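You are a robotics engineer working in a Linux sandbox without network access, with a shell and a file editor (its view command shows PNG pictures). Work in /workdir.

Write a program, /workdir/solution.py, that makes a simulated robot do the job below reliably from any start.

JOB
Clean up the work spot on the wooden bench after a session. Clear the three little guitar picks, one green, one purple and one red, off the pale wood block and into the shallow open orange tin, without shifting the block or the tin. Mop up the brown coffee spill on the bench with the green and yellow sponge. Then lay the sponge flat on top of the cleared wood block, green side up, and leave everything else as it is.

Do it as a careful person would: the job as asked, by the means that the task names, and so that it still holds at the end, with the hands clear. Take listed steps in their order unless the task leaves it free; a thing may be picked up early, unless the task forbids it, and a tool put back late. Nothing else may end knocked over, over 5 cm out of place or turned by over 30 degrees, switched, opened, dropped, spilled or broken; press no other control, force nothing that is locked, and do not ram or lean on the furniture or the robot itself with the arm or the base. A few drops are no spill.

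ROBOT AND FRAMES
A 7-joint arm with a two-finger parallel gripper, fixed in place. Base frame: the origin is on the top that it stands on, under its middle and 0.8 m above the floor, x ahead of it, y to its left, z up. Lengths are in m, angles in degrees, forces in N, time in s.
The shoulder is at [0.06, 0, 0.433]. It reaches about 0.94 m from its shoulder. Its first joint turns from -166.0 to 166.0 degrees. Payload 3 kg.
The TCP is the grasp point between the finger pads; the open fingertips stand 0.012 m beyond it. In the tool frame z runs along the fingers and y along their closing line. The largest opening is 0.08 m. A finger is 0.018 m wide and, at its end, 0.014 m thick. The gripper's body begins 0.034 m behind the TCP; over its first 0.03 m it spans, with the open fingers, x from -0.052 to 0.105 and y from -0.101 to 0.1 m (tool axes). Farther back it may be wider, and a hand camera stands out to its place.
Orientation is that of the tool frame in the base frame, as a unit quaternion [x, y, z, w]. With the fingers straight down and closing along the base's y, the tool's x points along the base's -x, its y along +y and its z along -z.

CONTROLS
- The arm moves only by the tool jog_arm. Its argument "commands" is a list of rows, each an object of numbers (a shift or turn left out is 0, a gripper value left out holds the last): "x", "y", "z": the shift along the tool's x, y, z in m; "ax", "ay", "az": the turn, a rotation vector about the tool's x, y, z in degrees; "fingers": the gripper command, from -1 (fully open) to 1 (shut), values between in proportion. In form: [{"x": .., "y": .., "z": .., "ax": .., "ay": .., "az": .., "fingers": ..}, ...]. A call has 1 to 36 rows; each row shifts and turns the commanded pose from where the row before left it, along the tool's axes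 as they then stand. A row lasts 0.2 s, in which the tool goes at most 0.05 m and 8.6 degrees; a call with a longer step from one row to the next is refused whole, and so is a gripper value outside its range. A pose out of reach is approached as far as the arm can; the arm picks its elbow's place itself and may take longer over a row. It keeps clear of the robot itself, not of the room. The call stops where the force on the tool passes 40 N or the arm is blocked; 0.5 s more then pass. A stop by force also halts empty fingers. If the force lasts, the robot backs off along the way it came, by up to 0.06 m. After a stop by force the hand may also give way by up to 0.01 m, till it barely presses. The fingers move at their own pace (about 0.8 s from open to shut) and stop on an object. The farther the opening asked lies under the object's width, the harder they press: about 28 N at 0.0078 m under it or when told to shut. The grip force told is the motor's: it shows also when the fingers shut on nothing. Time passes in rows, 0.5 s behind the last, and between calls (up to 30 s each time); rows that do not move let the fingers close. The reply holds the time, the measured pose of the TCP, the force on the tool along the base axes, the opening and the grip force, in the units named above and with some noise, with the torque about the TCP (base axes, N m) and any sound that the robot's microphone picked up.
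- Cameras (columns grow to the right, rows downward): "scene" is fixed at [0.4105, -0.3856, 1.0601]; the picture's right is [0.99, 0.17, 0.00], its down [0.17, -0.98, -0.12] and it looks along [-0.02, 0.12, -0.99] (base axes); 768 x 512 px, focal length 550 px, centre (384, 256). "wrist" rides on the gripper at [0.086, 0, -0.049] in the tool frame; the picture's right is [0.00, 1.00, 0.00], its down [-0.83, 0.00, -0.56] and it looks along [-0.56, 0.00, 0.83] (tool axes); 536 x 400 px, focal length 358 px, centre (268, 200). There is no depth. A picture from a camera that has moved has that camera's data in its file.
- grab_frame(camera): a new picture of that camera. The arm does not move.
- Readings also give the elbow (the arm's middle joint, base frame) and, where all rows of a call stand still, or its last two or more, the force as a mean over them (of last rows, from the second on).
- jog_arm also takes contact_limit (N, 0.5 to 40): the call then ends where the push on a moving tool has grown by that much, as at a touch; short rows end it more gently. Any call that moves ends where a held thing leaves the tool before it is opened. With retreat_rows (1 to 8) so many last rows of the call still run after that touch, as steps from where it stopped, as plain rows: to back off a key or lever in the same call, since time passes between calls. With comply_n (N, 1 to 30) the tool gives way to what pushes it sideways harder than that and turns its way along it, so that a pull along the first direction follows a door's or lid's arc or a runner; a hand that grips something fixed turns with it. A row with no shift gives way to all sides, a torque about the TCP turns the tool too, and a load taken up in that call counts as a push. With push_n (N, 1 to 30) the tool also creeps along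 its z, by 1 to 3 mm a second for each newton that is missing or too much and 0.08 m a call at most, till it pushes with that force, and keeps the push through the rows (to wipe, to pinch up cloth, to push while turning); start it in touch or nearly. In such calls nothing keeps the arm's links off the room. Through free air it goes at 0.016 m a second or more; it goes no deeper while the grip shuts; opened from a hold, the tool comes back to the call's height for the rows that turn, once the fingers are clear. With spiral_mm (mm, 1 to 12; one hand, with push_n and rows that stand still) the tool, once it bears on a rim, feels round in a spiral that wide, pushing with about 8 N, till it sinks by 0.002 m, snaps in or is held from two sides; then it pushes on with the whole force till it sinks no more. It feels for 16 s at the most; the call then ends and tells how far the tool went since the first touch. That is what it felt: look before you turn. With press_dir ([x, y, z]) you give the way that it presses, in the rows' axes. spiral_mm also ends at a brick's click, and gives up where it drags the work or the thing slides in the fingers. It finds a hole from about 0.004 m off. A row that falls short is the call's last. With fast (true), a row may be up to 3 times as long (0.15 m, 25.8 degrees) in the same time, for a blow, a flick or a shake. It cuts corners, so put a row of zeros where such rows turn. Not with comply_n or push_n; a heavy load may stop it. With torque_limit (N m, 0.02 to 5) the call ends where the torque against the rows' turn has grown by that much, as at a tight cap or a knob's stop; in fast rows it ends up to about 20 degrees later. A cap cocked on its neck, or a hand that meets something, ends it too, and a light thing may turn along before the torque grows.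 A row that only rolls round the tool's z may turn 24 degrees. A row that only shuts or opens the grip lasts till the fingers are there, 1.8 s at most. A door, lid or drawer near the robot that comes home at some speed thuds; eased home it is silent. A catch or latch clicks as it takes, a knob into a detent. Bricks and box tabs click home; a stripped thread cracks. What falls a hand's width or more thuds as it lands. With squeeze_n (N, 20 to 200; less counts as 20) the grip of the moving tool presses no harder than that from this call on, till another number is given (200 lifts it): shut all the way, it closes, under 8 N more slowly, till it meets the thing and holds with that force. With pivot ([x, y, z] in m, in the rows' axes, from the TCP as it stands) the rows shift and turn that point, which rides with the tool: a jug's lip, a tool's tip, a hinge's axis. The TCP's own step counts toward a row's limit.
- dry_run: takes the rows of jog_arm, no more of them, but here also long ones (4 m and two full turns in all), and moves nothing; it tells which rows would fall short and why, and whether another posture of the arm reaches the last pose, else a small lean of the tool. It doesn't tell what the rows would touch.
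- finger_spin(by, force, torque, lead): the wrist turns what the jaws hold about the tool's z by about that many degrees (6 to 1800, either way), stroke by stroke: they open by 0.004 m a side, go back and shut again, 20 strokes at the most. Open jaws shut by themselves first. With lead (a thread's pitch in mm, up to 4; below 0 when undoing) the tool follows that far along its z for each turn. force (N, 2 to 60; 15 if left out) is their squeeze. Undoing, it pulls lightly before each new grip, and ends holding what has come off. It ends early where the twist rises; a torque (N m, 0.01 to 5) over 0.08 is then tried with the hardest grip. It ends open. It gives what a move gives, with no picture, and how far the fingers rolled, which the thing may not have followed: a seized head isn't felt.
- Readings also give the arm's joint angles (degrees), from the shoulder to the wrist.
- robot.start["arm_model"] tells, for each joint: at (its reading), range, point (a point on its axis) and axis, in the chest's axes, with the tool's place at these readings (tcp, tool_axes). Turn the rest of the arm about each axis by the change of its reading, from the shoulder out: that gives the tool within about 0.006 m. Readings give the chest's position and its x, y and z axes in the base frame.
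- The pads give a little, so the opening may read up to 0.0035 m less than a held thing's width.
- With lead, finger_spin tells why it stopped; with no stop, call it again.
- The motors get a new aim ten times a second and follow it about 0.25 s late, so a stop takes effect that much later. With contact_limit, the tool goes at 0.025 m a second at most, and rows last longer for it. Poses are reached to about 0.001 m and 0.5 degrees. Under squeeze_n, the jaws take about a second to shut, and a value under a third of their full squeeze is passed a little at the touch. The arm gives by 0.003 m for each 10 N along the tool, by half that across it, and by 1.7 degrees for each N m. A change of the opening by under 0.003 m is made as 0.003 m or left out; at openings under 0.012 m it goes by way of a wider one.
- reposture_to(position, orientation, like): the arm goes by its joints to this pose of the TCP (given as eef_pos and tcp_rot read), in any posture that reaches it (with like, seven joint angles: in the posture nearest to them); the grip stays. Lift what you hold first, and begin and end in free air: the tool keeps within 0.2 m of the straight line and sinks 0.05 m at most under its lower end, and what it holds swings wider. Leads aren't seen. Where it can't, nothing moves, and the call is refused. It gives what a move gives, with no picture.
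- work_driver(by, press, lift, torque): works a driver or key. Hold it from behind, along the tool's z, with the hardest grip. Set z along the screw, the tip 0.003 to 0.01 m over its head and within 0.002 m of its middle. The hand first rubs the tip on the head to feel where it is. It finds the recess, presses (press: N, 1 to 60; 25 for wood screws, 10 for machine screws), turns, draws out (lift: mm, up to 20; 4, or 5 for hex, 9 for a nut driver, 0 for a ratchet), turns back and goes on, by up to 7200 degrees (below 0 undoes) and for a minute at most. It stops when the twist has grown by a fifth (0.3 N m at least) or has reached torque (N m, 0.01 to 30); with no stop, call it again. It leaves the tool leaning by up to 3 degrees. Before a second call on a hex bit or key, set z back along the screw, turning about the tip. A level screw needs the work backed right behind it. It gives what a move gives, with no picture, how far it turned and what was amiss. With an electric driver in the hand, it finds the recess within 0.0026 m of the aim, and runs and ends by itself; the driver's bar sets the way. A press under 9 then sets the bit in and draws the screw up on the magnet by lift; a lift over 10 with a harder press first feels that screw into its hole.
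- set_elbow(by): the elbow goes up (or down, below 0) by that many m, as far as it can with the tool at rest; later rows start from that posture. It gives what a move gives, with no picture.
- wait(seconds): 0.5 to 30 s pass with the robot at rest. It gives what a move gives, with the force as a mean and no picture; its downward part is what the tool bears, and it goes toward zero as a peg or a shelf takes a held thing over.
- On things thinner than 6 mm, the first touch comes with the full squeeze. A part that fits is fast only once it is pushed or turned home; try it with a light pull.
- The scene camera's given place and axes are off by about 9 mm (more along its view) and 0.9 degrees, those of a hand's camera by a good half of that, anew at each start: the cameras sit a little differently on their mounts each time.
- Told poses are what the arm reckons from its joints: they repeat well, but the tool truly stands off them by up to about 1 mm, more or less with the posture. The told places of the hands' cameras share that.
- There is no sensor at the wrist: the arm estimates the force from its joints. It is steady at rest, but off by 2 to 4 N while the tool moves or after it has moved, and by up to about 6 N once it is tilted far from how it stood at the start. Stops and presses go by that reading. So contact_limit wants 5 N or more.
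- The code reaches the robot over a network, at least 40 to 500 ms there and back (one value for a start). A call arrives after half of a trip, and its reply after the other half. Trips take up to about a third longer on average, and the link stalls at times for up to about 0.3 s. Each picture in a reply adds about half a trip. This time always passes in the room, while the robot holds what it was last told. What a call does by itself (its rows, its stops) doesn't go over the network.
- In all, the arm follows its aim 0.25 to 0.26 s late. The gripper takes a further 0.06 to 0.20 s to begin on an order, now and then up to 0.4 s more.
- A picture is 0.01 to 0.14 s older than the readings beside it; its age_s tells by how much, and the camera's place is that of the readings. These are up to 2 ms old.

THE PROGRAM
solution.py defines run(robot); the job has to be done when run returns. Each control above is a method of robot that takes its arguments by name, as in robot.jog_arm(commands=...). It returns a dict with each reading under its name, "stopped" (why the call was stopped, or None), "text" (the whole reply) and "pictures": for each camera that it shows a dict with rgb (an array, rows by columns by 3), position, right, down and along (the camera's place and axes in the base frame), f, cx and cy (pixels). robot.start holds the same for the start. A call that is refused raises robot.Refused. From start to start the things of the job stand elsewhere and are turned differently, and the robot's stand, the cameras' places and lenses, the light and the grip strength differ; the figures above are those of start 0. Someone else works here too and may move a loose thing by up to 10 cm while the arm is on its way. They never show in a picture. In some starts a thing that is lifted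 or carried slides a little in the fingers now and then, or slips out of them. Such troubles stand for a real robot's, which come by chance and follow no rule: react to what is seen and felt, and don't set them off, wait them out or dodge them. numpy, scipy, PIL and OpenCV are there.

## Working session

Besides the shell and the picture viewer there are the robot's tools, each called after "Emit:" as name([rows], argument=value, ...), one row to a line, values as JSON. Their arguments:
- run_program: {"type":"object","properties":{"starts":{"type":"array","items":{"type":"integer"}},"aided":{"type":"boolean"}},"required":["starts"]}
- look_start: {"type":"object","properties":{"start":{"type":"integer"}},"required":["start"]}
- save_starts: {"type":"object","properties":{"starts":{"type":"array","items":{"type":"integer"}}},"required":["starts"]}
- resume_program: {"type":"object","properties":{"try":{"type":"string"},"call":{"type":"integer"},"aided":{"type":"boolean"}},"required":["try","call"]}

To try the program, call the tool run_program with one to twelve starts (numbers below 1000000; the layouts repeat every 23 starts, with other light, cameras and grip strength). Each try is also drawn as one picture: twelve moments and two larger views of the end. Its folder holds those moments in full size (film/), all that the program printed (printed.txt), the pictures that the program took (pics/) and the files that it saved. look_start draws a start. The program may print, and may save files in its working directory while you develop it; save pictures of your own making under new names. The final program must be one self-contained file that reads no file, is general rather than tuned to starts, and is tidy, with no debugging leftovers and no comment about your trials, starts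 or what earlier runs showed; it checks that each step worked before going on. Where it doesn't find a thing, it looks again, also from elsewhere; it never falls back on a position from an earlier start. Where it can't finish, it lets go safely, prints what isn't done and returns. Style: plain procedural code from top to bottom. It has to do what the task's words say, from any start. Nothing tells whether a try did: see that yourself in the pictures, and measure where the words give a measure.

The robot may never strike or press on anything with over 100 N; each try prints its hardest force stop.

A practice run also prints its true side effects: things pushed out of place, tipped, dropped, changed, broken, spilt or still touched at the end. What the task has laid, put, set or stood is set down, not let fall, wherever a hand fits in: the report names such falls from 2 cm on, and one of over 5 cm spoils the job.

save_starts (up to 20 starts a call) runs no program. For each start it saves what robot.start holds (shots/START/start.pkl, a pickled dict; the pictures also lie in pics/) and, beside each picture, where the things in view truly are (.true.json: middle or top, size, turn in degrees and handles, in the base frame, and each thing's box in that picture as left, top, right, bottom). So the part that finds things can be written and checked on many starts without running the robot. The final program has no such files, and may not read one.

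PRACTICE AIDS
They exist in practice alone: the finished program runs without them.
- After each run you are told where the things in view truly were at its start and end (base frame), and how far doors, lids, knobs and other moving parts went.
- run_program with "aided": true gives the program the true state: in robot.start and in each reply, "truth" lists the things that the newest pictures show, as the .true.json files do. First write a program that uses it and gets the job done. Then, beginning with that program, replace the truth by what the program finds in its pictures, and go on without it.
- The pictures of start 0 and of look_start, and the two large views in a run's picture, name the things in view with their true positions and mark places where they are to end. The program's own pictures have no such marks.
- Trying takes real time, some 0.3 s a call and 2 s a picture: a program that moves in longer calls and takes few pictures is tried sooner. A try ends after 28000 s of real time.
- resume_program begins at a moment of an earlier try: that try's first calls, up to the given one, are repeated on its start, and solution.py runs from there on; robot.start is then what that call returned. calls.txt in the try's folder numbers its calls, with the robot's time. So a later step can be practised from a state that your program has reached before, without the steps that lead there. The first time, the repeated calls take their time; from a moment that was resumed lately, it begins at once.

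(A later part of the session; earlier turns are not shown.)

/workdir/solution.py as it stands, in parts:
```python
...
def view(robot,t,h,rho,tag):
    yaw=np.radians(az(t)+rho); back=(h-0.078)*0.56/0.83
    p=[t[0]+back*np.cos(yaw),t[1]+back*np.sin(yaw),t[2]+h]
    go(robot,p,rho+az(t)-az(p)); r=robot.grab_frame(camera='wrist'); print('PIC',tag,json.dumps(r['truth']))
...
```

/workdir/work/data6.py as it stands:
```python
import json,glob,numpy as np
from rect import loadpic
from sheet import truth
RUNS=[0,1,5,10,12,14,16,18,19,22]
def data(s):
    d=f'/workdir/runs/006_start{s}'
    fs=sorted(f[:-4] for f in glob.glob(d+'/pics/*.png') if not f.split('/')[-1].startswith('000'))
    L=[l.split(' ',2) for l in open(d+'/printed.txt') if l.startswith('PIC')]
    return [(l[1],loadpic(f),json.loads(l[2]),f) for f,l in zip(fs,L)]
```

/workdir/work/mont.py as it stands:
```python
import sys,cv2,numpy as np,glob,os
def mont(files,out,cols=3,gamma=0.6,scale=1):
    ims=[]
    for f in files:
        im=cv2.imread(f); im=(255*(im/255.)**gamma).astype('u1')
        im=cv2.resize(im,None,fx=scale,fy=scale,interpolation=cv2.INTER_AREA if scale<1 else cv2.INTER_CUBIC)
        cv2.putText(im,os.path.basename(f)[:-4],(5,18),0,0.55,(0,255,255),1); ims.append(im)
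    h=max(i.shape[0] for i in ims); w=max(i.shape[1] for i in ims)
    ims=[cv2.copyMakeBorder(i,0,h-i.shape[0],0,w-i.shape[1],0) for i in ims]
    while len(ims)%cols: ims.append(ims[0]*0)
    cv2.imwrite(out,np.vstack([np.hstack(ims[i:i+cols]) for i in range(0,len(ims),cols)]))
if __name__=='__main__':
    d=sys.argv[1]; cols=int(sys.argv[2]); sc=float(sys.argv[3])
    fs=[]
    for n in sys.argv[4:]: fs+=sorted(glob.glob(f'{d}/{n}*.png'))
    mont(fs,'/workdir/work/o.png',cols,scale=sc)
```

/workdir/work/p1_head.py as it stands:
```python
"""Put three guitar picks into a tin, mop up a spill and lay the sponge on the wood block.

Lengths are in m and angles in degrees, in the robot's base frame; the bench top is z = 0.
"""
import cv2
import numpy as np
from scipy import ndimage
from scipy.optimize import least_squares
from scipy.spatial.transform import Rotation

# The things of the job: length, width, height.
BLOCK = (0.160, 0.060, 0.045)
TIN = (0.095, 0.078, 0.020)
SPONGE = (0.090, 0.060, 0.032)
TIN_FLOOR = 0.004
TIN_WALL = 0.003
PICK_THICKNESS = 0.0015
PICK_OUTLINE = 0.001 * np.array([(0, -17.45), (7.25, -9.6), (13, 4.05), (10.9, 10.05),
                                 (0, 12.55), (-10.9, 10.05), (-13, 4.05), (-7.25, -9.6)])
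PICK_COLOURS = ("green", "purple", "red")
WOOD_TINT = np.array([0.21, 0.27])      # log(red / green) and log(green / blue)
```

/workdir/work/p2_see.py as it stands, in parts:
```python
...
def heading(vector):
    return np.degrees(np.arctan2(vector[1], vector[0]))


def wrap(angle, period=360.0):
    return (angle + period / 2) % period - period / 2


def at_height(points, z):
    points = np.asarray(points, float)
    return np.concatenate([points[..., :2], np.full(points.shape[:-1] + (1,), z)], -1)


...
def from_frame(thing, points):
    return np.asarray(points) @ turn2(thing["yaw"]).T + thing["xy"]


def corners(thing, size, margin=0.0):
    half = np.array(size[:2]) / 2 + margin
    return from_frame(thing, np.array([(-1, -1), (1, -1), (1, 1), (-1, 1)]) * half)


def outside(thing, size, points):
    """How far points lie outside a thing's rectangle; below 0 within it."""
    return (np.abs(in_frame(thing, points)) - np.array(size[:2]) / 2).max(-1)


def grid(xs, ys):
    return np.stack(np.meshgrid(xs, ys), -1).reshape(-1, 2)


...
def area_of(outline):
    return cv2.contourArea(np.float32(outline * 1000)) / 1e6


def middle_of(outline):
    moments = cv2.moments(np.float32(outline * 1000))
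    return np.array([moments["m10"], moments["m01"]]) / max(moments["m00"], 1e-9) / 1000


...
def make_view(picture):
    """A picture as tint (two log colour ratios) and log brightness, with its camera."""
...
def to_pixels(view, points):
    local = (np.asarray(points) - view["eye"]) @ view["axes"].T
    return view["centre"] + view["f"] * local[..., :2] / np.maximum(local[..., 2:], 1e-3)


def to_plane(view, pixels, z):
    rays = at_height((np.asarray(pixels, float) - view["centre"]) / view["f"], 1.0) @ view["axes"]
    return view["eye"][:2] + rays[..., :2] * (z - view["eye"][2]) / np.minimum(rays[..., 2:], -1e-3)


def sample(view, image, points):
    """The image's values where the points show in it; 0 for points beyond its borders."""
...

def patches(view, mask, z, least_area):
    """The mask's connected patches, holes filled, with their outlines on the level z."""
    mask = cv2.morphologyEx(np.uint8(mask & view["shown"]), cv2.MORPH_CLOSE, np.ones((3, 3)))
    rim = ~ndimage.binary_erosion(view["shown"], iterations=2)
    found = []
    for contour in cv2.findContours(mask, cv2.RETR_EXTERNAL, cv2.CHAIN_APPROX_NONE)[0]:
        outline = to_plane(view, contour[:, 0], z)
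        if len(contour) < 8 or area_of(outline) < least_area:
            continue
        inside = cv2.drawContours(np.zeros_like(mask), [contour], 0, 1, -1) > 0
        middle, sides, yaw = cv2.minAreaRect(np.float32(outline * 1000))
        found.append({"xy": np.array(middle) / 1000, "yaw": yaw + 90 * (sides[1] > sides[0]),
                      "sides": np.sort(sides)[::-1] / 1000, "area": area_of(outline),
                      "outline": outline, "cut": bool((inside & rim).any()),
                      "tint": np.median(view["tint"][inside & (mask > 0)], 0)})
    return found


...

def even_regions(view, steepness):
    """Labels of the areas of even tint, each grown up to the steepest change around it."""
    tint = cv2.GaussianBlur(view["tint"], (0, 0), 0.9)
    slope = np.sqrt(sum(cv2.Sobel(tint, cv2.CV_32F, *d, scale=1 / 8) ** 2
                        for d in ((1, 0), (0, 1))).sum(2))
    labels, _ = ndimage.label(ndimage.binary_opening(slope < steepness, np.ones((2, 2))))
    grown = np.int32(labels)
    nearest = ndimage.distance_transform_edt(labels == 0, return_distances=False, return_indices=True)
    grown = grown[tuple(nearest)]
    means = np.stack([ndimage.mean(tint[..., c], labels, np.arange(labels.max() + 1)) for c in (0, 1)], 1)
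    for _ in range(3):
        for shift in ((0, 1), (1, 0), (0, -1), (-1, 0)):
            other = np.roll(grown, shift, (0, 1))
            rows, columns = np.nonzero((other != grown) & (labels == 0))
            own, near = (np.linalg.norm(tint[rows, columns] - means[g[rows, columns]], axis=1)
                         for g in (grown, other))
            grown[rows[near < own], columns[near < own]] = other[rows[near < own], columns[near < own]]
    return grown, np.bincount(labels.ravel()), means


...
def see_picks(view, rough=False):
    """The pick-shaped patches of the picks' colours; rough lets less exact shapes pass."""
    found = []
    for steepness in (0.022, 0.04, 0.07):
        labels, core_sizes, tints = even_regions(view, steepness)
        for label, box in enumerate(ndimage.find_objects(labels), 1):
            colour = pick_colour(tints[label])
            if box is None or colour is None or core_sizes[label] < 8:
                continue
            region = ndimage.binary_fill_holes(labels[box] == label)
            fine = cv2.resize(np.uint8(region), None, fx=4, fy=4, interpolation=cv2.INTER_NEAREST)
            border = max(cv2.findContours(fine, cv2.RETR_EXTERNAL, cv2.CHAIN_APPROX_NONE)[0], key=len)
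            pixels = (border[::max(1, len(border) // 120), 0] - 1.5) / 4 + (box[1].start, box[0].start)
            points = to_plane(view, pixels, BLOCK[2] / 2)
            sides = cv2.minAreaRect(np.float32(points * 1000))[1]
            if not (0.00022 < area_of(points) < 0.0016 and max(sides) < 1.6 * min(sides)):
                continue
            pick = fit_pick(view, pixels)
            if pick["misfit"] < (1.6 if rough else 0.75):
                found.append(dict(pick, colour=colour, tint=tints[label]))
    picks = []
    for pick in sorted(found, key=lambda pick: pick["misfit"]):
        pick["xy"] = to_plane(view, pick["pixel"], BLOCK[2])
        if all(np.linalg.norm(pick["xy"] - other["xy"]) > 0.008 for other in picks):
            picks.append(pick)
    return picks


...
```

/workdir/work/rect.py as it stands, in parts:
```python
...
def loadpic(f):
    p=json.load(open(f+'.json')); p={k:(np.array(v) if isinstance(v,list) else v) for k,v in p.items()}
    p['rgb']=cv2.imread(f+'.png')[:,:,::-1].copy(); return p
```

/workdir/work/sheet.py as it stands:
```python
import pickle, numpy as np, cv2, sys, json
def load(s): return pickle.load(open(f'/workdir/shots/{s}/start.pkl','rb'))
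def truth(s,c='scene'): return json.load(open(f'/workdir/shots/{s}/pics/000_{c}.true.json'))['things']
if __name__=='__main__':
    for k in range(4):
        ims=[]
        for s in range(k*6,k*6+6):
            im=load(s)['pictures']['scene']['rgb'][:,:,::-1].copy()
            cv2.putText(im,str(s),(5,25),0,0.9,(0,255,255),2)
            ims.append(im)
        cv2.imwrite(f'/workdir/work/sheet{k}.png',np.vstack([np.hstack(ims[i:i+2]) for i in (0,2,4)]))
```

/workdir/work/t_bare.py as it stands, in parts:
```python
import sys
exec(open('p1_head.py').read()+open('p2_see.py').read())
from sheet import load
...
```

View /workdir/work/o.png

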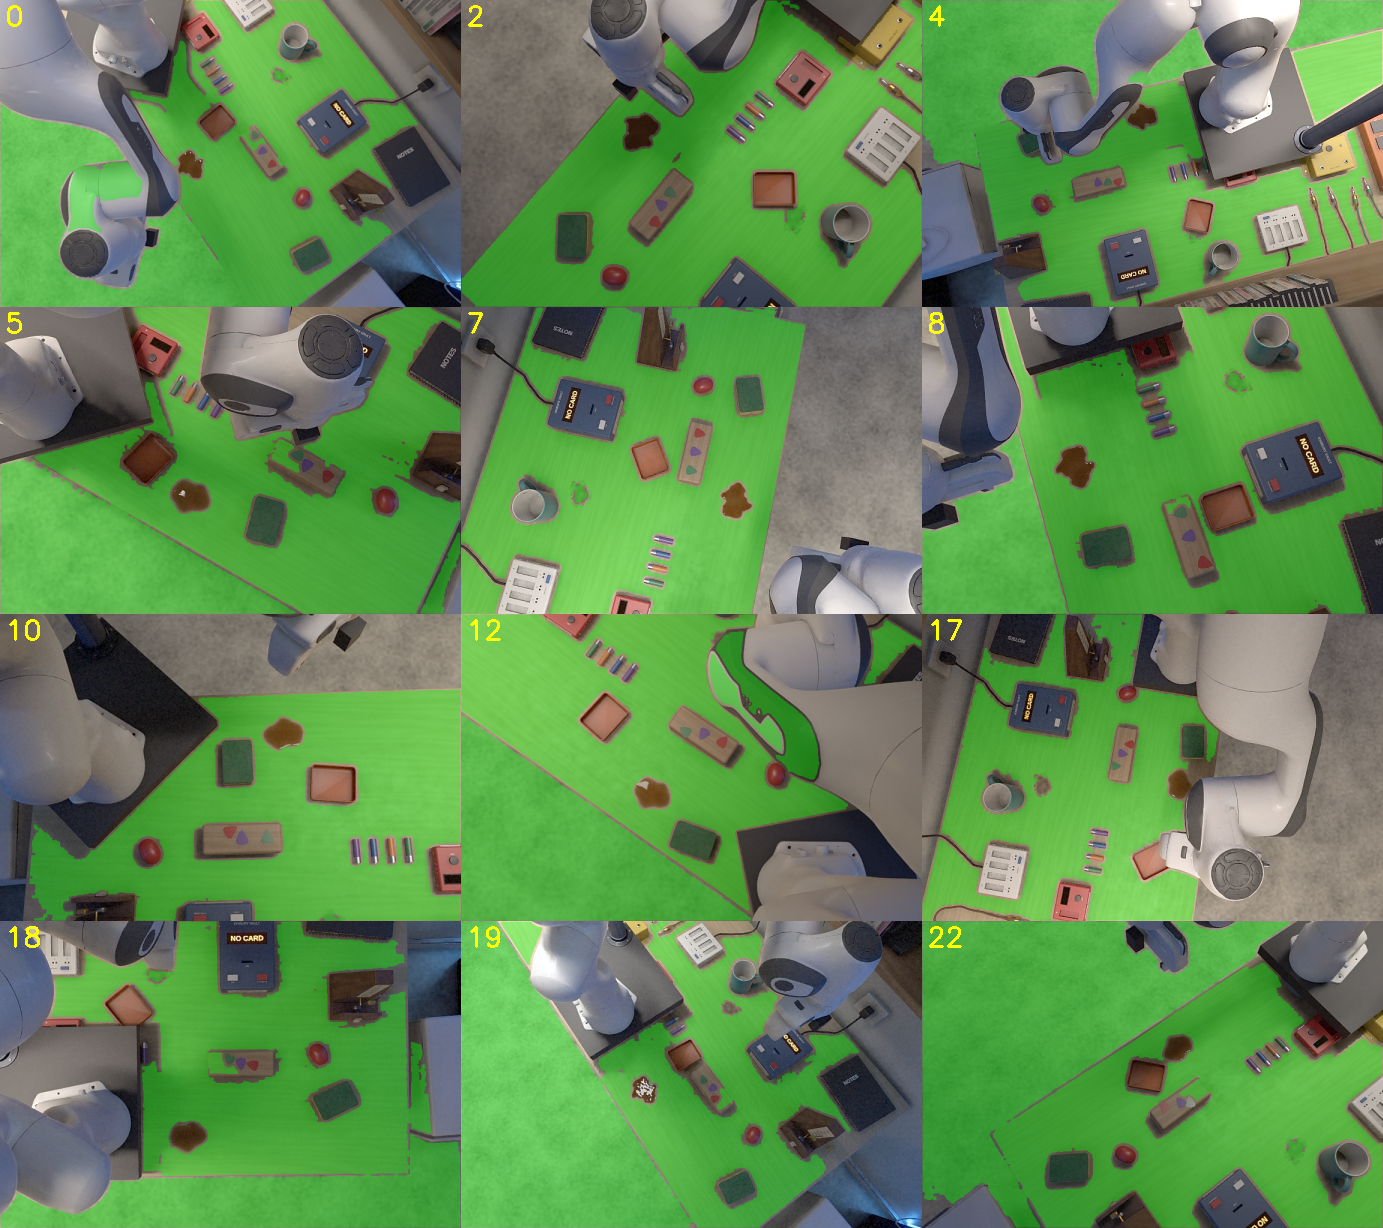

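```bash
cd /workdir/work && python3 - <<'E'
s=open('p2_see.py').read()
a=s.index('def patches(view'); b=s.index('def even_regions')
new='''def steepness(image):
    return np.sqrt(sum(cv2.Sobel(image, cv2.CV_32F, *way, scale=1 / 8) ** 2
                       for way in ((1, 0), (0, 1))).sum(2))


def patches(view, mask, z, least_area, gap=3):
    """The mask's patches with their outlines on the level z; "cut" if partly out of sight."""
    mask = mask & view["shown"]
    joined = cv2.morphologyEx(np.uint8(mask), cv2.MORPH_CLOSE, np.ones((gap, gap)))
    inner = ndimage.binary_erosion(view["shown"], iterations=gap)
    found = []
    for contour in cv2.findContours(joined, cv2.RETR_EXTERNAL, cv2.CHAIN_APPROX_NONE)[0]:
        outline = to_plane(view, contour[:, 0], z)
        own = inner[contour[:, 0, 1], contour[:, 0, 0]]
        if own.sum() < 8 or area_of(outline) < least_area:
            continue
        inside = cv2.drawContours(np.zeros_like(joined), [contour], 0, 1, -1) > 0
        middle, sides, yaw = cv2.minAreaRect(np.float32(outline * 1000))
        found.append({"xy": np.array(middle) / 1000, "yaw": yaw, "length": max(sides) / 1000,
                      "area": area_of(outline), "outline": outline, "border": contour[own, 0],
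                      "cut": not own.all(), "tint": np.median(view["tint"][inside & mask], 0)})
    return found


def bare_wood(view):
    """The mask of the large, even, wood-coloured areas."""
    image = cv2.GaussianBlur(np.dstack([view["tint"], view["light"] * 0.3]), (0, 0), 1.6)
    even = (steepness(image) < 0.016) & (np.linalg.norm(image[..., :2], axis=2) < 0.3)
    labels, _ = ndimage.label(ndimage.binary_opening(even & view["shown"], np.ones((5, 5))))
    sizes = np.bincount(labels.ravel())
    tints = [np.bincount(labels.ravel(), image[..., part].ravel()) / sizes for part in (0, 1)]
    woody = (sizes > 2500) & (np.hypot(*tints) < 0.14)
    return ndimage.binary_closing(woody[labels] & (labels > 0), np.ones((7, 7)))


# ---------------------------------------------------------------- finding things in a picture

def fit_silhouette(view, patch, size, low, high):
    """The pose of a box whose part between two levels shows as the patch."""
    pixels = patch["border"][::max(1, len(patch["border"]) // 150)]
    layers = np.array([to_plane(view, pixels, z) for z in np.linspace(low, high, 3)])
    grain = max(0.001, np.linalg.norm(at_height(patch["xy"], high) - view["eye"]) / view["f"])

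    def misses(guess):
        return outside({"xy": guess[:2] * grain, "yaw": guess[2]}, size, layers).min(0) / grain

    middle = middle_of(layers[1]) / grain
    fit = min((least_squares(misses, [*middle, patch["yaw"] + turn], loss="soft_l1", max_nfev=40)
               for turn in (0, 90)), key=lambda fit: fit.cost)
    filled = min(1.0, patch["area"] / (0.9 * size[0] * size[1]))
    return {"xy": fit.x[:2] * grain, "yaw": fit.x[2], "z": high - size[2], "cut": patch["cut"],
            "misfit": np.mean(np.abs(fit.fun)) + (1 if patch["cut"] else 8) * (1 - filled)}


def best_fit(fits):
    return min((fit for fit in fits if fit["misfit"] < 2.5), key=lambda fit: fit["misfit"], default=None)


def see_sponge(view):
    """The sponge by its green face, on the bench or on the block."""
    red, yellow = view["tint"].transpose(2, 0, 1)
    fits = []
    for top in (SPONGE[2], SPONGE[2] + BLOCK[2]):
        for patch in patches(view, (red < -0.36) & (yellow > -0.35), top, 0.002):
            if patch["tint"][1] > -0.2 and patch["length"] < 0.15:
                fits.append(fit_silhouette(view, patch, SPONGE, top - SCOURER, top))
    return best_fit(fits)


def see_tin(view):
    red, yellow = view["tint"].transpose(2, 0, 1)
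    found = patches(view, (red > 0.2) & (yellow > -0.35), TIN[2], 0.003)
    return best_fit(fit_silhouette(view, patch, TIN, 0.0, TIN[2]) for patch in found
                    if patch["tint"][0] > 0.3 and -0.14 < patch["tint"][1] < 1.1 * patch["tint"][0]
                    and patch["length"] < 0.15)


def see_spill(view):
    """The brown, dark, puddle-sized patch with bare wood around it."""
    red, yellow = view["tint"].transpose(2, 0, 1)
    bare = bare_wood(view)
    best, best_score = None, 0.0
    for patch in patches(view, (red > 0.08) & (yellow > 0.1) & (red + yellow > 0.33), 0.0, 0.001, 9):
        hull = cv2.convexHull(np.float32(patch["outline"]))[:, 0]
        spokes = patch["outline"] - patch["xy"]
        spokes = spokes * (1 + 0.016 / np.linalg.norm(spokes, axis=1, keepdims=True).clip(0.005))
        ring, edge = at_height(patch["xy"] + spokes, 0.0), at_height(patch["outline"], 0.0)
        ring = ring[sample(view, view["shown"], ring)]
        if patch["length"] > 0.16 or len(ring) < 20 or patch["tint"][1] < 0.7 * patch["tint"][0]:
            continue
        around = np.mean(sample(view, bare, ring))
        darker = np.median(sample(view, view["light"], ring)) - np.median(sample(view, view["light"], edge))
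        if around > 0.6 and darker > 0.05 and around * patch["area"] > best_score:
            best, best_score = dict(patch, outline=hull, around=around, darker=darker), around * patch["area"]
    return best


'''
s=s[:a]+new+s[b:]
s=s.replace('''def even_regions(view, steepness):''','''def even_regions(view, limit):''').replace('''    slope = np.sqrt(sum(cv2.Sobel(tint, cv2.CV_32F, *d, scale=1 / 8) ** 2
                        for d in ((1, 0), (0, 1))).sum(2))
    labels, _ = ndimage.label(ndimage.binary_opening(slope < steepness, np.ones((2, 2))))''','''    labels, _ = ndimage.label(ndimage.binary_opening(steepness(tint) < limit, np.ones((2, 2))))''')
s=s.replace('for steepness in (0.022, 0.04, 0.07):','for limit in (0.022, 0.04, 0.07):').replace('even_regions(view, steepness)','even_regions(view, limit)')
open('p2_see.py','w').write(s)
h=open('p1_head.py').read().replace('TIN_FLOOR = 0.004','SCOURER = 0.007                         # thickness of the sponge\'s green layer\nTIN_FLOOR = 0.004')
open('p1_head.py','w').write(h)
E
cat > t_scene.py <<'E'
import time,pickle
exec(open('p1_head.py').read()+open('p2_see.py').read())
from sheet import load,truth
from data6 import *
def err(T,n,o):
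    t=[t for t in T if t['name']==n]
    if o is None: return 'NONE'+(' (in view)' if t else '')
    if not t: return '?'+str(o['xy'].round(2))
    t=t[0]
    if 'yaw' in t: y=t['yaw']+90
    else:
        C=np.array(t['corners'])[:,:2]; y=heading(max([C[1]-C[0],C[2]-C[1]],key=np.linalg.norm))
    return '%4.1f %3.0fdeg m%.1f z%.0f%s'%(1000*np.linalg.norm(o['xy']-t['centre'][:2]),wrap(o['yaw']-y,180),o['misfit'],o['z']*1000,' cut'*o['cut'])
def sp(v):
    s=see_spill(v); return s and '%.2f %.2f L%d a%.2f d%.2f t%s %s'%(*s['xy'],s['length']*1000,s['around'],s['darker'],s['tint'].round(2),'cut'*s['cut'])
if __name__=='__main__':
  for s in range(40):
    v=make_view(load(s)['pictures']['scene']); T=truth(s)
    print(s,'| sp',err(T,'sponge',see_sponge(v)),'| tin',err(T,'orange pick tin',see_tin(v)),'| spill',sp(v))
E
python3 t_scene.py
```

```text
0 | sp 24.8  -0deg m0.3 z0 | tin 20.0  -0deg m0.5 z0 | spill 0.27 -0.32 L85 a0.83 d0.65 t[0.44 0.81] 
1 | sp  8.3   0deg m0.4 z0 | tin 10.2  -0deg m0.9 z0 | spill 0.31 -0.05 L83 a0.96 d0.84 t[0.42 0.67] 
2 | sp 27.8   0deg m0.6 z0 | tin 23.9   0deg m0.6 z0 | spill None
3 | sp 18.2   0deg m0.7 z45 | tin 13.6   0deg m0.9 z0 | spill 0.32 0.24 L80 a1.00 d0.61 t[0.33 0.73] 
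4 | sp NONE (in view) | tin 18.6  -0deg m0.4 z0 | spill 0.31 -0.04 L83 a0.74 d0.79 t[0.44 0.47] 
5 | sp  6.6   0deg m0.4 z45 | tin  8.2   0deg m0.6 z0 | spill 0.31 0.25 L82 a1.00 d0.56 t[0.37 0.7 ] 
6 | sp 24.1  -1deg m0.4 z0 | tin 22.3  -0deg m0.7 z0 | spill 0.32 -0.04 L85 a0.99 d0.70 t[0.49 0.56] 
7 | sp  6.2   0deg m0.3 z0 | tin  6.7  -0deg m0.5 z0 | spill 0.60 -0.06 L85 a0.97 d0.68 t[0.44 0.89] 
8 | sp  2.6   0deg m0.5 z45 | tin  2.5  -0deg m0.4 z0 | spill 0.35 -0.10 L86 a0.97 d0.67 t[0.49 0.74] 
9 | sp 15.8   0deg m0.6 z0 | tin  8.0   0deg m1.1 z0 | spill 0.36 -0.09 L83 a0.99 d0.72 t[0.46 0.71] 
10 | sp 14.7  -1deg m0.7 z0 | tin 15.8  -1deg m1.0 z0 | spill 0.26 0.33 L85 a1.00 d0.55 t[0.38 0.86] 
11 | sp 14.9  -0deg m0.3 z0 | tin 13.5   0deg m0.4 z0 | spill 0.29 0.15 L82 a1.00 d0.52 t[0.39 0.77] 
12 | sp 11.9   0deg m0.5 z0 | tin 270.1 -84deg m0.8 z0 cut | spill 0.31 -0.25 L79 a0.90 d0.50 t[0.37 0.82] 
13 | sp  8.7   0deg m0.5 z0 | tin 14.6   0deg m1.1 z0 | spill 0.31 -0.06 L84 a0.98 d0.81 t[0.43 0.52] 
14 | sp  6.0  -0deg m0.5 z0 | tin  5.1  -1deg m1.0 z0 | spill 0.30 -0.05 L76 a1.00 d0.61 t[0.35 0.54] 
15 | sp 20.3  -1deg m0.5 z0 | tin 223.6 -63deg m1.2 z0 | spill 0.62 -0.05 L85 a0.99 d0.65 t[0.49 0.94] 
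16 | sp 12.9   1deg m0.4 z0 | tin NONE (in view) | spill 0.18 -0.24 L82 a1.00 d0.51 t[0.53 0.86] 
17 | sp 10.7   0deg m0.3 z0 | tin NONE (in view) | spill 0.39 0.05 L80 a0.65 d0.57 t[0.38 0.74] 
18 | sp 23.4   1deg m0.4 z0 | tin 16.2   1deg m1.3 z0 | spill 0.25 -0.03 L75 a1.00 d0.60 t[0.35 0.53] 
19 | sp 22.7   0deg m0.3 z0 | tin 26.1  -1deg m1.0 z0 | spill 0.31 -0.07 L81 a0.69 d0.69 t[0.34 0.48] 
20 | sp 14.2   1deg m0.3 z0 | tin NONE | spill 0.31 -0.06 L81 a1.00 d0.39 t[0.4  0.56] 
21 | sp  8.3   0deg m0.6 z0 | tin  7.8   1deg m1.0 z0 | spill 0.31 -0.03 L88 a0.61 d0.89 t[0.47 0.48] 
22 | sp  5.1  -1deg m0.7 z0 | tin  8.9  -0deg m0.8 z0 | spill 0.49 -0.04 L80 a0.93 d0.69 t[0.39 0.5 ] 
23 | sp 24.0  -0deg m0.5 z0 | tin 29.5  -1deg m0.5 z0 | spill 0.26 -0.29 L85 a1.00 d0.66 t[0.45 0.89] 
24 | sp 22.8   1deg m0.3 z0 | tin 21.0   1deg m0.8 z0 | spill 0.28 -0.04 L82 a1.00 d0.86 t[0.43 0.55] 
25 | sp 21.5  -0deg m0.4 z0 | tin 23.4  -0deg m0.9 z0 | spill 0.61 -0.03 L83 a1.00 d0.66 t[0.53 0.89] 
26 | sp  3.8  -1deg m0.4 z45 | tin  3.8  -1deg m0.6 z0 | spill 0.32 0.24 L80 a0.97 d0.56 t[0.37 0.81] 
27 | sp  0.4   0deg m0.4 z0 | tin  5.7   1deg m0.5 z0 | spill 0.30 -0.05 L81 a0.91 d0.68 t[0.5  0.58] 
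28 | sp 11.5   1deg m0.3 z0 | tin 12.5   1deg m1.2 z0 | spill 0.31 0.24 L78 a1.00 d0.56 t[0.32 0.67] 
29 | sp 14.2   0deg m0.5 z0 | tin NONE (in view) | spill 0.29 -0.04 L84 a1.00 d0.67 t[0.49 0.62] 
30 | sp  7.1   0deg m0.5 z0 | tin  6.7  -1deg m0.6 z0 | spill 0.60 -0.05 L85 a1.00 d0.69 t[0.48 0.89] 
31 | sp  4.7  -1deg m0.6 z45 | tin  6.7  -1deg m0.7 z0 | spill 0.35 -0.10 L88 a1.00 d0.66 t[0.42 0.84] 
32 | sp 13.9   0deg m0.6 z0 | tin  8.4   0deg m0.6 z0 | spill 0.36 -0.09 L82 a0.99 d0.57 t[0.5  0.93] 
33 | sp 11.5   0deg m0.4 z0 | tin 11.1   1deg m0.3 z0 | spill 0.24 0.32 L83 a1.00 d0.35 t[0.4  0.87] 
34 | sp  9.5   0deg m0.5 z0 | tin  6.5   1deg m0.5 z0 | spill 0.28 0.14 L81 a1.00 d0.43 t[0.37 0.79] 
35 | sp  9.8  -1deg m0.3 z0 | tin 15.6  -1deg m0.6 z0 | spill 0.32 -0.26 L77 a0.98 d0.53 t[0.38 0.86] 
36 | sp 23.2   0deg m2.0 z0 | tin 19.9  -0deg m0.7 z0 | spill 0.32 -0.06 L85 a0.90 d0.77 t[0.44 0.49] 
37 | sp 15.9   2deg m0.5 z0 | tin 13.2   0deg m0.8 z0 | spill None
38 | sp 16.9   0deg m0.7 z0 | tin 20.6   0deg m1.8 z0 | spill 0.62 -0.05 L80 a0.69 d0.66 t[0.51 0.99] 
39 | sp 12.2  -1deg m0.5 z0 | tin  3.4  -1deg m0.5 z0 | spill 0.17 -0.25 L86 a0.97 d0.65 t[0.43 0.9 ] 
```

```bash
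cd /workdir/work && cat > t_tin.py <<'E'
exec(open('t_scene.py').read().split("if __name__")[0])
def cands(v,T):
    red, yellow = v["tint"].transpose(2, 0, 1); out=[]
    for p in patches(v, (red > 0.2) & (yellow > -0.35), TIN[2], 0.003):
        if p['length']>.15: continue
        f=fit_silhouette(v,p,TIN,0,TIN[2])
        n=min(T,key=lambda t:np.linalg.norm(p['xy']-t['centre'][:2])); n=n['name'][:10] if np.linalg.norm(p['xy']-n['centre'][:2])<.04 else '?'
        pts=at_height(from_frame(f,grid(np.linspace(-.04,.04,17),np.linspace(-.032,.032,13))),0.01)
        fill=np.mean(sample(v,(red > 0.2) & (yellow > -0.35),pts))
        if f['misfit']<4 or n.startswith('orange'): out.append('%s t%.2f,%.2f m%.1f f%.2f'%(n,*p['tint'],f['misfit'],fill))
    return ' | '.join(out)
for s in range(40):
    print(s,cands(make_view(load(s)['pictures']['scene']),truth(s)))
for s in RUNS:
    for tag,p,t,f in data(s):
        if tag=='tin':
            v=make_view(p); v['shown'][315:]=False; print('W',s,cands(v,t),'==',err(t,'orange pick tin',see_tin(v)))
        if tag=='sponge':
            v=make_view(p); v['shown'][315:]=False; print('      S',err(t,'sponge',see_sponge(v)))
E
python3 t_tin.py
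```

```text
0 orange pic t0.49,0.16 m0.5 f1.00
1 orange pic t0.48,0.13 m0.9 f1.00
2 orange pic t0.53,0.18 m0.6 f1.00 | cell teste t0.49,-0.18 m2.6 f0.84
3 orange pic t0.51,0.18 m0.9 f1.00 | ? t0.91,-0.12 m3.8 f0.79
4 orange pic t0.49,0.12 m0.4 f1.00
5 orange pic t0.72,0.37 m0.6 f1.00
6 orange pic t0.42,0.10 m0.7 f1.00
7 ? t0.47,-0.18 m3.0 f0.38 | orange pic t0.52,0.16 m0.5 f1.00
8 orange pic t0.52,0.14 m0.4 f1.00 | ? t0.92,-0.20 m3.7 f0.88
9 orange pic t0.35,0.00 m1.1 f1.00
10 ? t0.54,-0.17 m2.0 f0.58 | orange pic t0.42,0.07 m1.0 f1.00
11 orange pic t0.53,0.19 m0.4 f1.00
12 orange pic t0.38,0.03 m1.0 f1.00 | ? t0.74,-0.12 m0.8 f0.48
13 orange pic t0.62,0.29 m1.1 f1.00
14 orange pic t0.50,0.18 m1.0 f1.00
15 orange pic t0.56,0.25 m1.2 f1.00 | cell teste t1.02,-0.12 m1.2 f0.97
16 orange pic t0.47,0.12 m4.8 f0.86
17 cell teste t0.64,-0.17 m1.7 f0.94 | orange pic t0.38,0.02 m3.7 f0.88
18 orange pic t0.45,0.14 m1.3 f0.97
19 orange pic t0.52,0.19 m1.0 f1.00
20 
21 orange pic t0.51,0.19 m1.0 f1.00
22 orange pic t0.56,0.20 m0.8 f1.00 | ? t0.76,-0.16 m3.0 f0.85
23 cell teste t0.68,-0.15 m1.2 f0.94 | orange pic t0.50,0.16 m0.5 f1.00
24 orange pic t0.62,0.36 m0.8 f1.00
25 orange pic t0.50,0.14 m0.9 f1.00 | ? t0.55,-0.13 m2.0 f0.81
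26 orange pic t0.35,0.03 m0.6 f1.00 | cell teste t0.68,-0.16 m3.2 f0.90
27 orange pic t0.46,0.15 m0.5 f1.00
28 orange pic t0.66,0.34 m1.2 f1.00
29 orange pic t0.60,0.28 m6.1 f0.74
30 cell teste t0.47,-0.16 m3.9 f0.60 | orange pic t0.49,0.13 m0.6 f1.00
31 orange pic t0.64,0.33 m0.7 f1.00
32 orange pic t0.54,0.24 m0.6 f1.00
33 orange pic t0.48,0.16 m0.3 f1.00
34 orange pic t0.62,0.26 m0.5 f1.00
35 orange pic t0.36,0.02 m0.6 f1.00
36 orange pic t0.46,0.10 m0.7 f1.00
37 orange pic t0.54,0.18 m0.8 f1.00
38 cell teste t0.45,-0.13 m1.9 f0.85 | orange pic t0.49,0.16 m1.8 f0.98
39 ? t0.85,-0.12 m3.2 f0.77 | orange pic t0.54,0.26 m0.5 f1.00
W 0 orange pic t0.72,0.48 m0.6 f1.00 ==  0.2   0deg m0.6 z0
      S  1.2   1deg m0.8 z0 cut
W 1 orange pic t0.65,0.35 m1.8 f1.00 ==  3.7   1deg m1.8 z0
      S  5.9   0deg m0.8 z0
W 5 orange pic t0.67,0.46 m1.0 f1.00 ==  4.3  -0deg m1.0 z0
      S  4.0  -0deg m0.4 z0
W 10 orange pic t0.30,-0.07 m0.5 f0.99 ==  3.2  -0deg m0.5 z0
      S  4.4  -0deg m1.7 z0
W 12 orange pic t0.41,0.01 m1.8 f1.00 ==  2.4   0deg m1.8 z0
      S  2.8  -0deg m0.4 z0
W 14 orange pic t0.56,0.16 m0.5 f1.00 ==  3.6  -1deg m0.5 z0
      S  3.2  -0deg m0.8 z0
W 16 orange pic t0.61,0.34 m0.6 f1.00 ==  2.5  -0deg m0.6 z0
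      S  2.5   0deg m1.1 z0 cut
W 18 orange pic t0.43,0.09 m1.8 f1.00 ==  2.8  -1deg m1.8 z0
      S  1.1   0deg m0.5 z0
W 19 orange pic t0.63,0.36 m2.0 f1.00 == 12.3  -1deg m2.0 z0
      S 12.0   0deg m0.3 z0
W 22 orange pic t0.62,0.20 m1.4 f1.00 ==  1.5  -0deg m1.4 z0
      S NONE (in view)
```

```bash
cd /workdir/work && python3 - <<'E'
s=open('p2_see.py').read()
s=s.replace('''if patch["tint"][0] > 0.3 and -0.14 < patch["tint"][1] < 1.1 * patch["tint"][0]
                    and patch["length"] < 0.15)''','''if -0.52 < patch["tint"][1] - patch["tint"][0] < 0.0 and patch["length"] < 0.15)''')
open('p2_see.py','w').write(s)
E
cat > t_ov.py <<'E'
exec(open('t_scene.py').read().split("if __name__")[0])
def box(im,v,o,size,zs,c):
    for z in zs: cv2.polylines(im,[np.int32(to_pixels(v,at_height(corners(o,size),z))*16)],True,c,1,cv2.LINE_AA,4)
ims=[]
for s,tg in [(1,'tin'),(12,'tin'),(18,'tin'),(22,'tin'),(22,'sponge'),(10,'sponge')]:
    tag,p,t,f=[d for d in data(s) if d[0]==tg][0]
    v=make_view(p); v['shown'][315:]=False; im=(255*(p['rgb'][:,:,::-1]/255.)**0.6).astype('u1').copy()
    red, yellow = v["tint"].transpose(2, 0, 1)
    m=(red > 0.2) & (yellow > -0.35) if tg=='tin' else (red < -0.36) & (yellow > -0.35)
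    cv2.drawContours(im,cv2.findContours(np.uint8(m),cv2.RETR_LIST,cv2.CHAIN_APPROX_NONE)[0],-1,(255,255,0),1)
    o=see_tin(v) if tg=='tin' else see_sponge(v)
    if o: box(im,v,o,TIN if tg=='tin' else SPONGE,(0,.02) if tg=='tin' else (.032,),(0,255,255))
    ims.append(im)
cv2.imwrite('o.png',np.vstack([np.hstack(ims[:3]),np.hstack(ims[3:])]))
E
python3 t_ov.py
```

```text
(no output)
```

View /workdir/work/o.png

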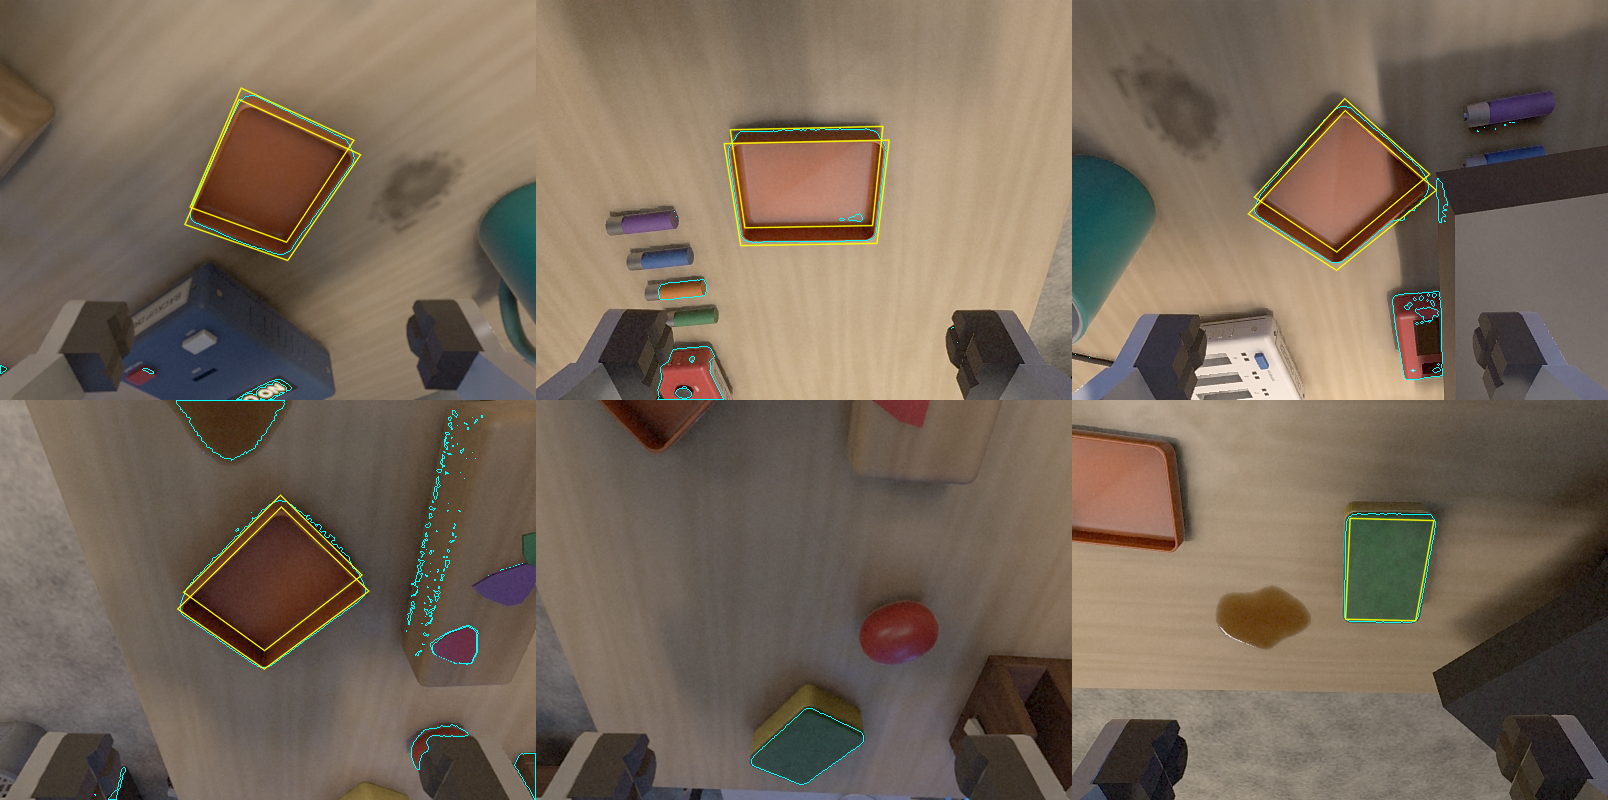

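```bash
cd /workdir/work && python3 - <<'E'
exec(open('t_scene.py').read().split("if __name__")[0])
v=make_view(load(2)['pictures']['scene']); red, yellow = v["tint"].transpose(2, 0, 1)
for p in patches(v, (red > 0.08) & (yellow > 0.1) & (red + yellow > 0.33), 0.0, 0.001, 9): print(p['xy'].round(2),p['length'],p['tint'])
print(v['tint'][220,300],v['light'][220,300], load(2)['pictures']['scene']['rgb'][220,300])
E
ls ../runs/005_start8/pics/*.png; python3 mont.py ../runs/005_start8/pics 3 0.8 0
```

```text
[0.51 0.3 ] 0.09892570495605468 [0.5723988 0.2576145]
[ 0.61 -0.03] 0.08470547485351562 [0.46700943 0.24931902]
[0.12 0.25] 0.1161500244140625 [0.15247965 0.9412012 ]
[0.3583336 0.3240806] 2.392986 [16  8  3]
../runs/005_start8/pics/000_scene.png
../runs/005_start8/pics/000_wrist.png
../runs/005_start8/pics/002_wrist.png
../runs/005_start8/pics/005_wrist.png
../runs/005_start8/pics/011_wrist.png
../runs/005_start8/pics/013_wrist.png
../runs/005_start8/pics/015_wrist.png
../runs/005_start8/pics/023_wrist.png
../runs/005_start8/pics/030_wrist.png
../runs/005_start8/pics/039_wrist.png
../runs/005_start8/pics/042_scene.png
../runs/005_start8/pics/048_wrist.png
```

View /workdir/work/o.png

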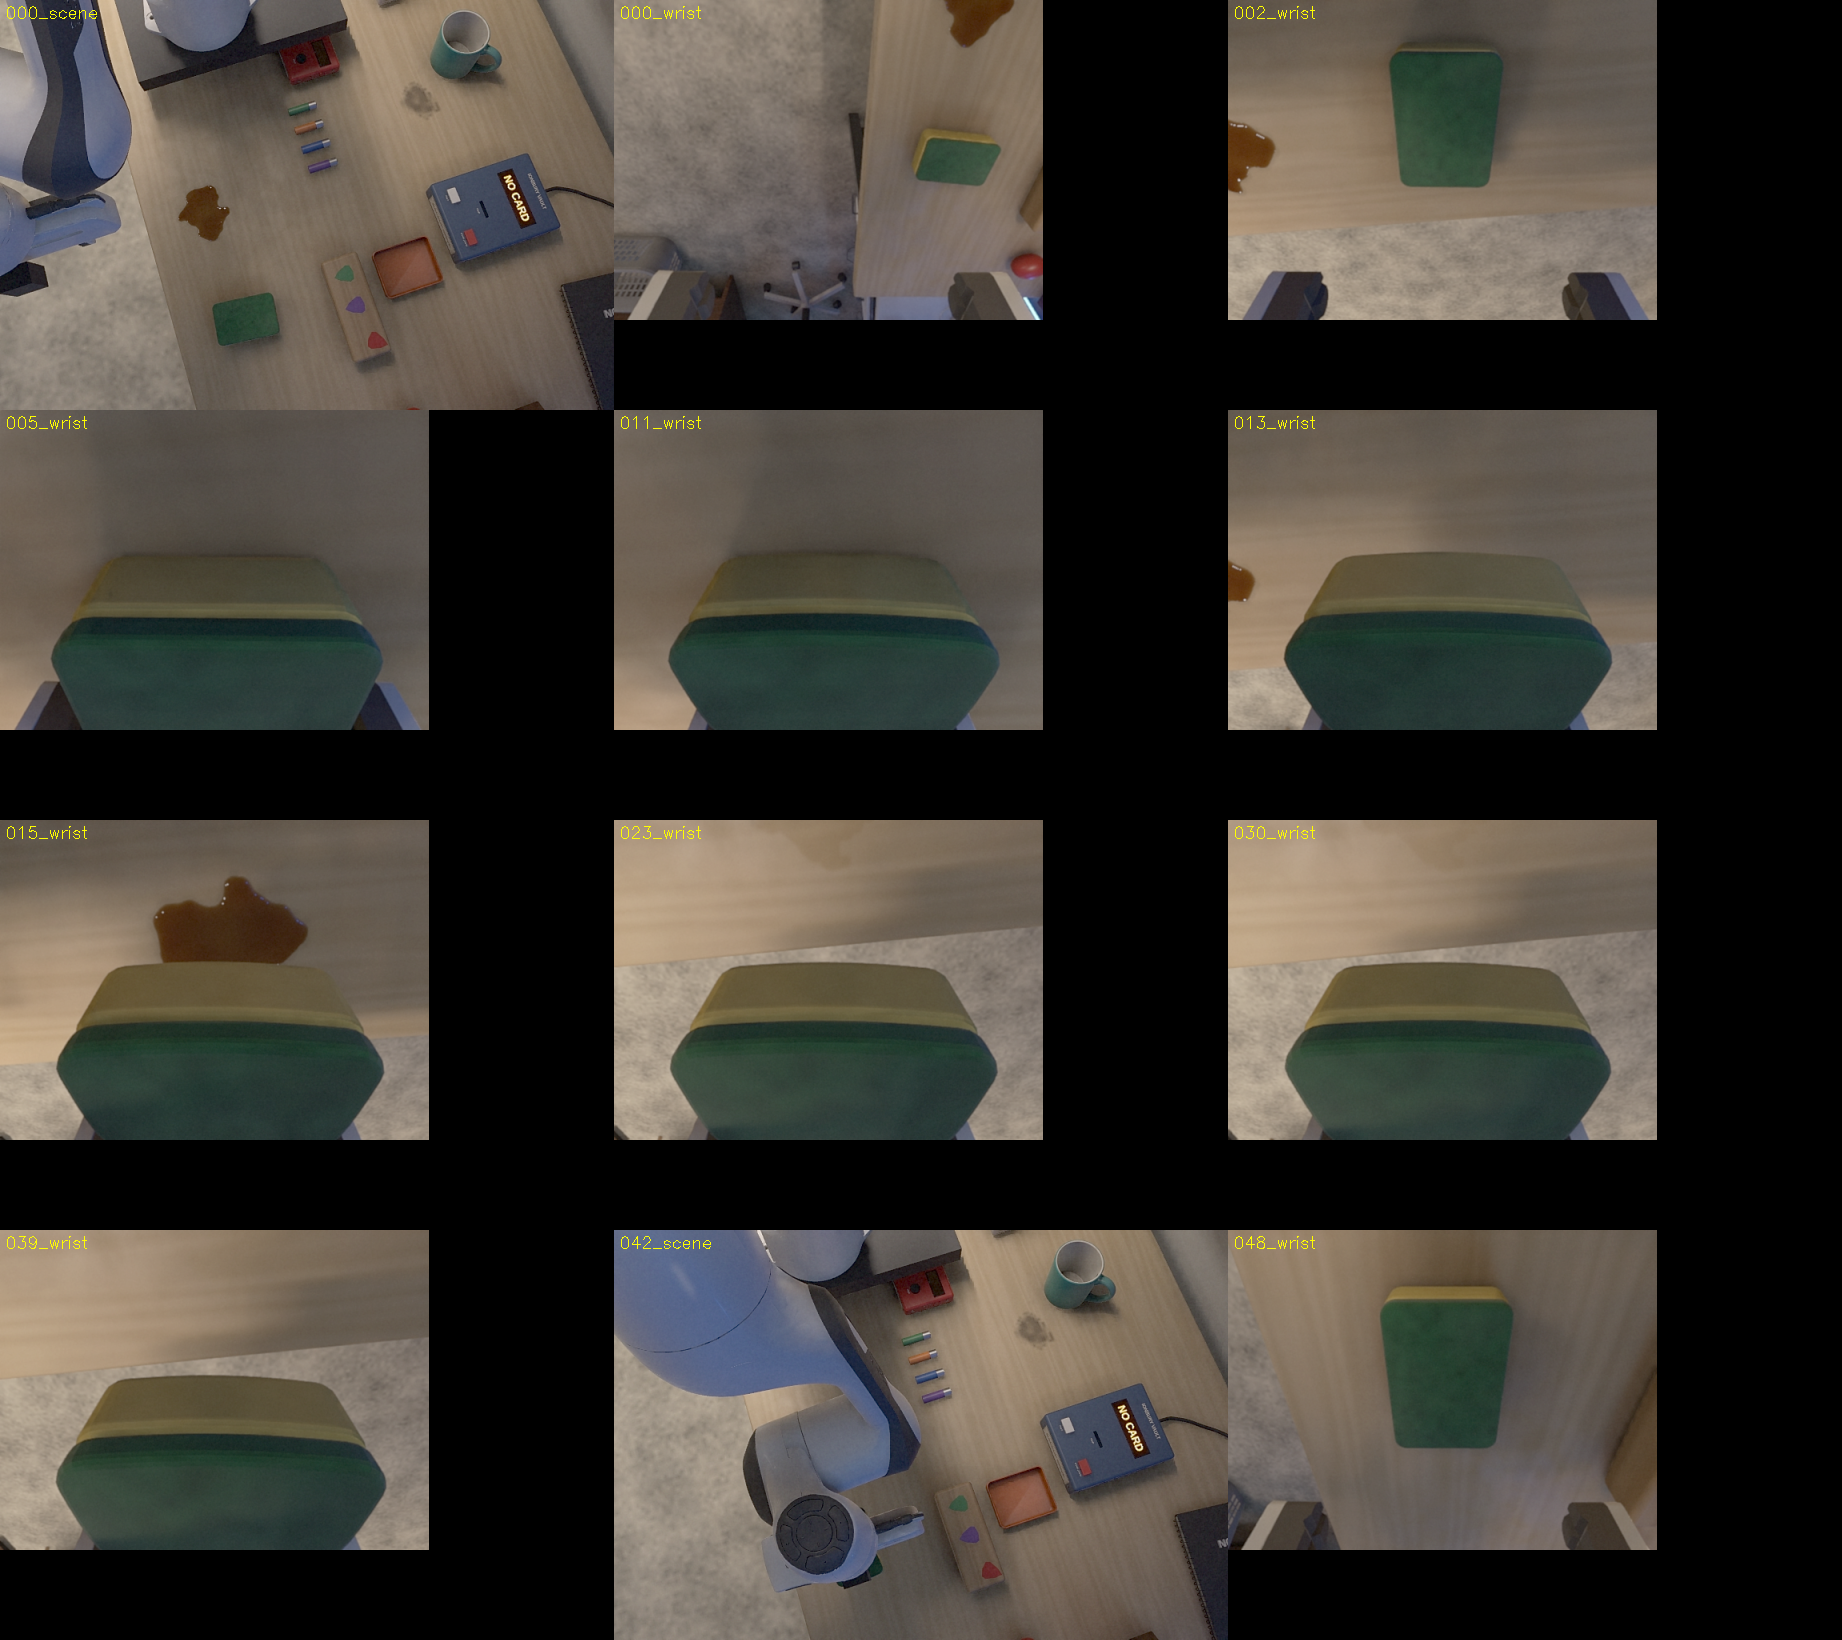

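```bash
cd /workdir/work && python3 - <<'E'
exec(open('t_scene.py').read().split("if __name__")[0])
ims=[]
for n in ['013','023','030','039']:
    v=make_view(loadpic(f'/workdir/runs/005_start8/pics/{n}_wrist'))
    row=[]
    for k in (0,0.2,0.35):
        b=cv2.GaussianBlur(v['tint'].sum(2)-k*v['light'],(0,0),2)[:150]; b-=np.median(b)
        row.append(cv2.applyColorMap(np.uint8(np.clip(128+b*640,0,255)),cv2.COLORMAP_JET))
    ims.append(np.hstack(row))
cv2.imwrite('o.png',np.vstack(ims))
E
```

```text
(no output)
```

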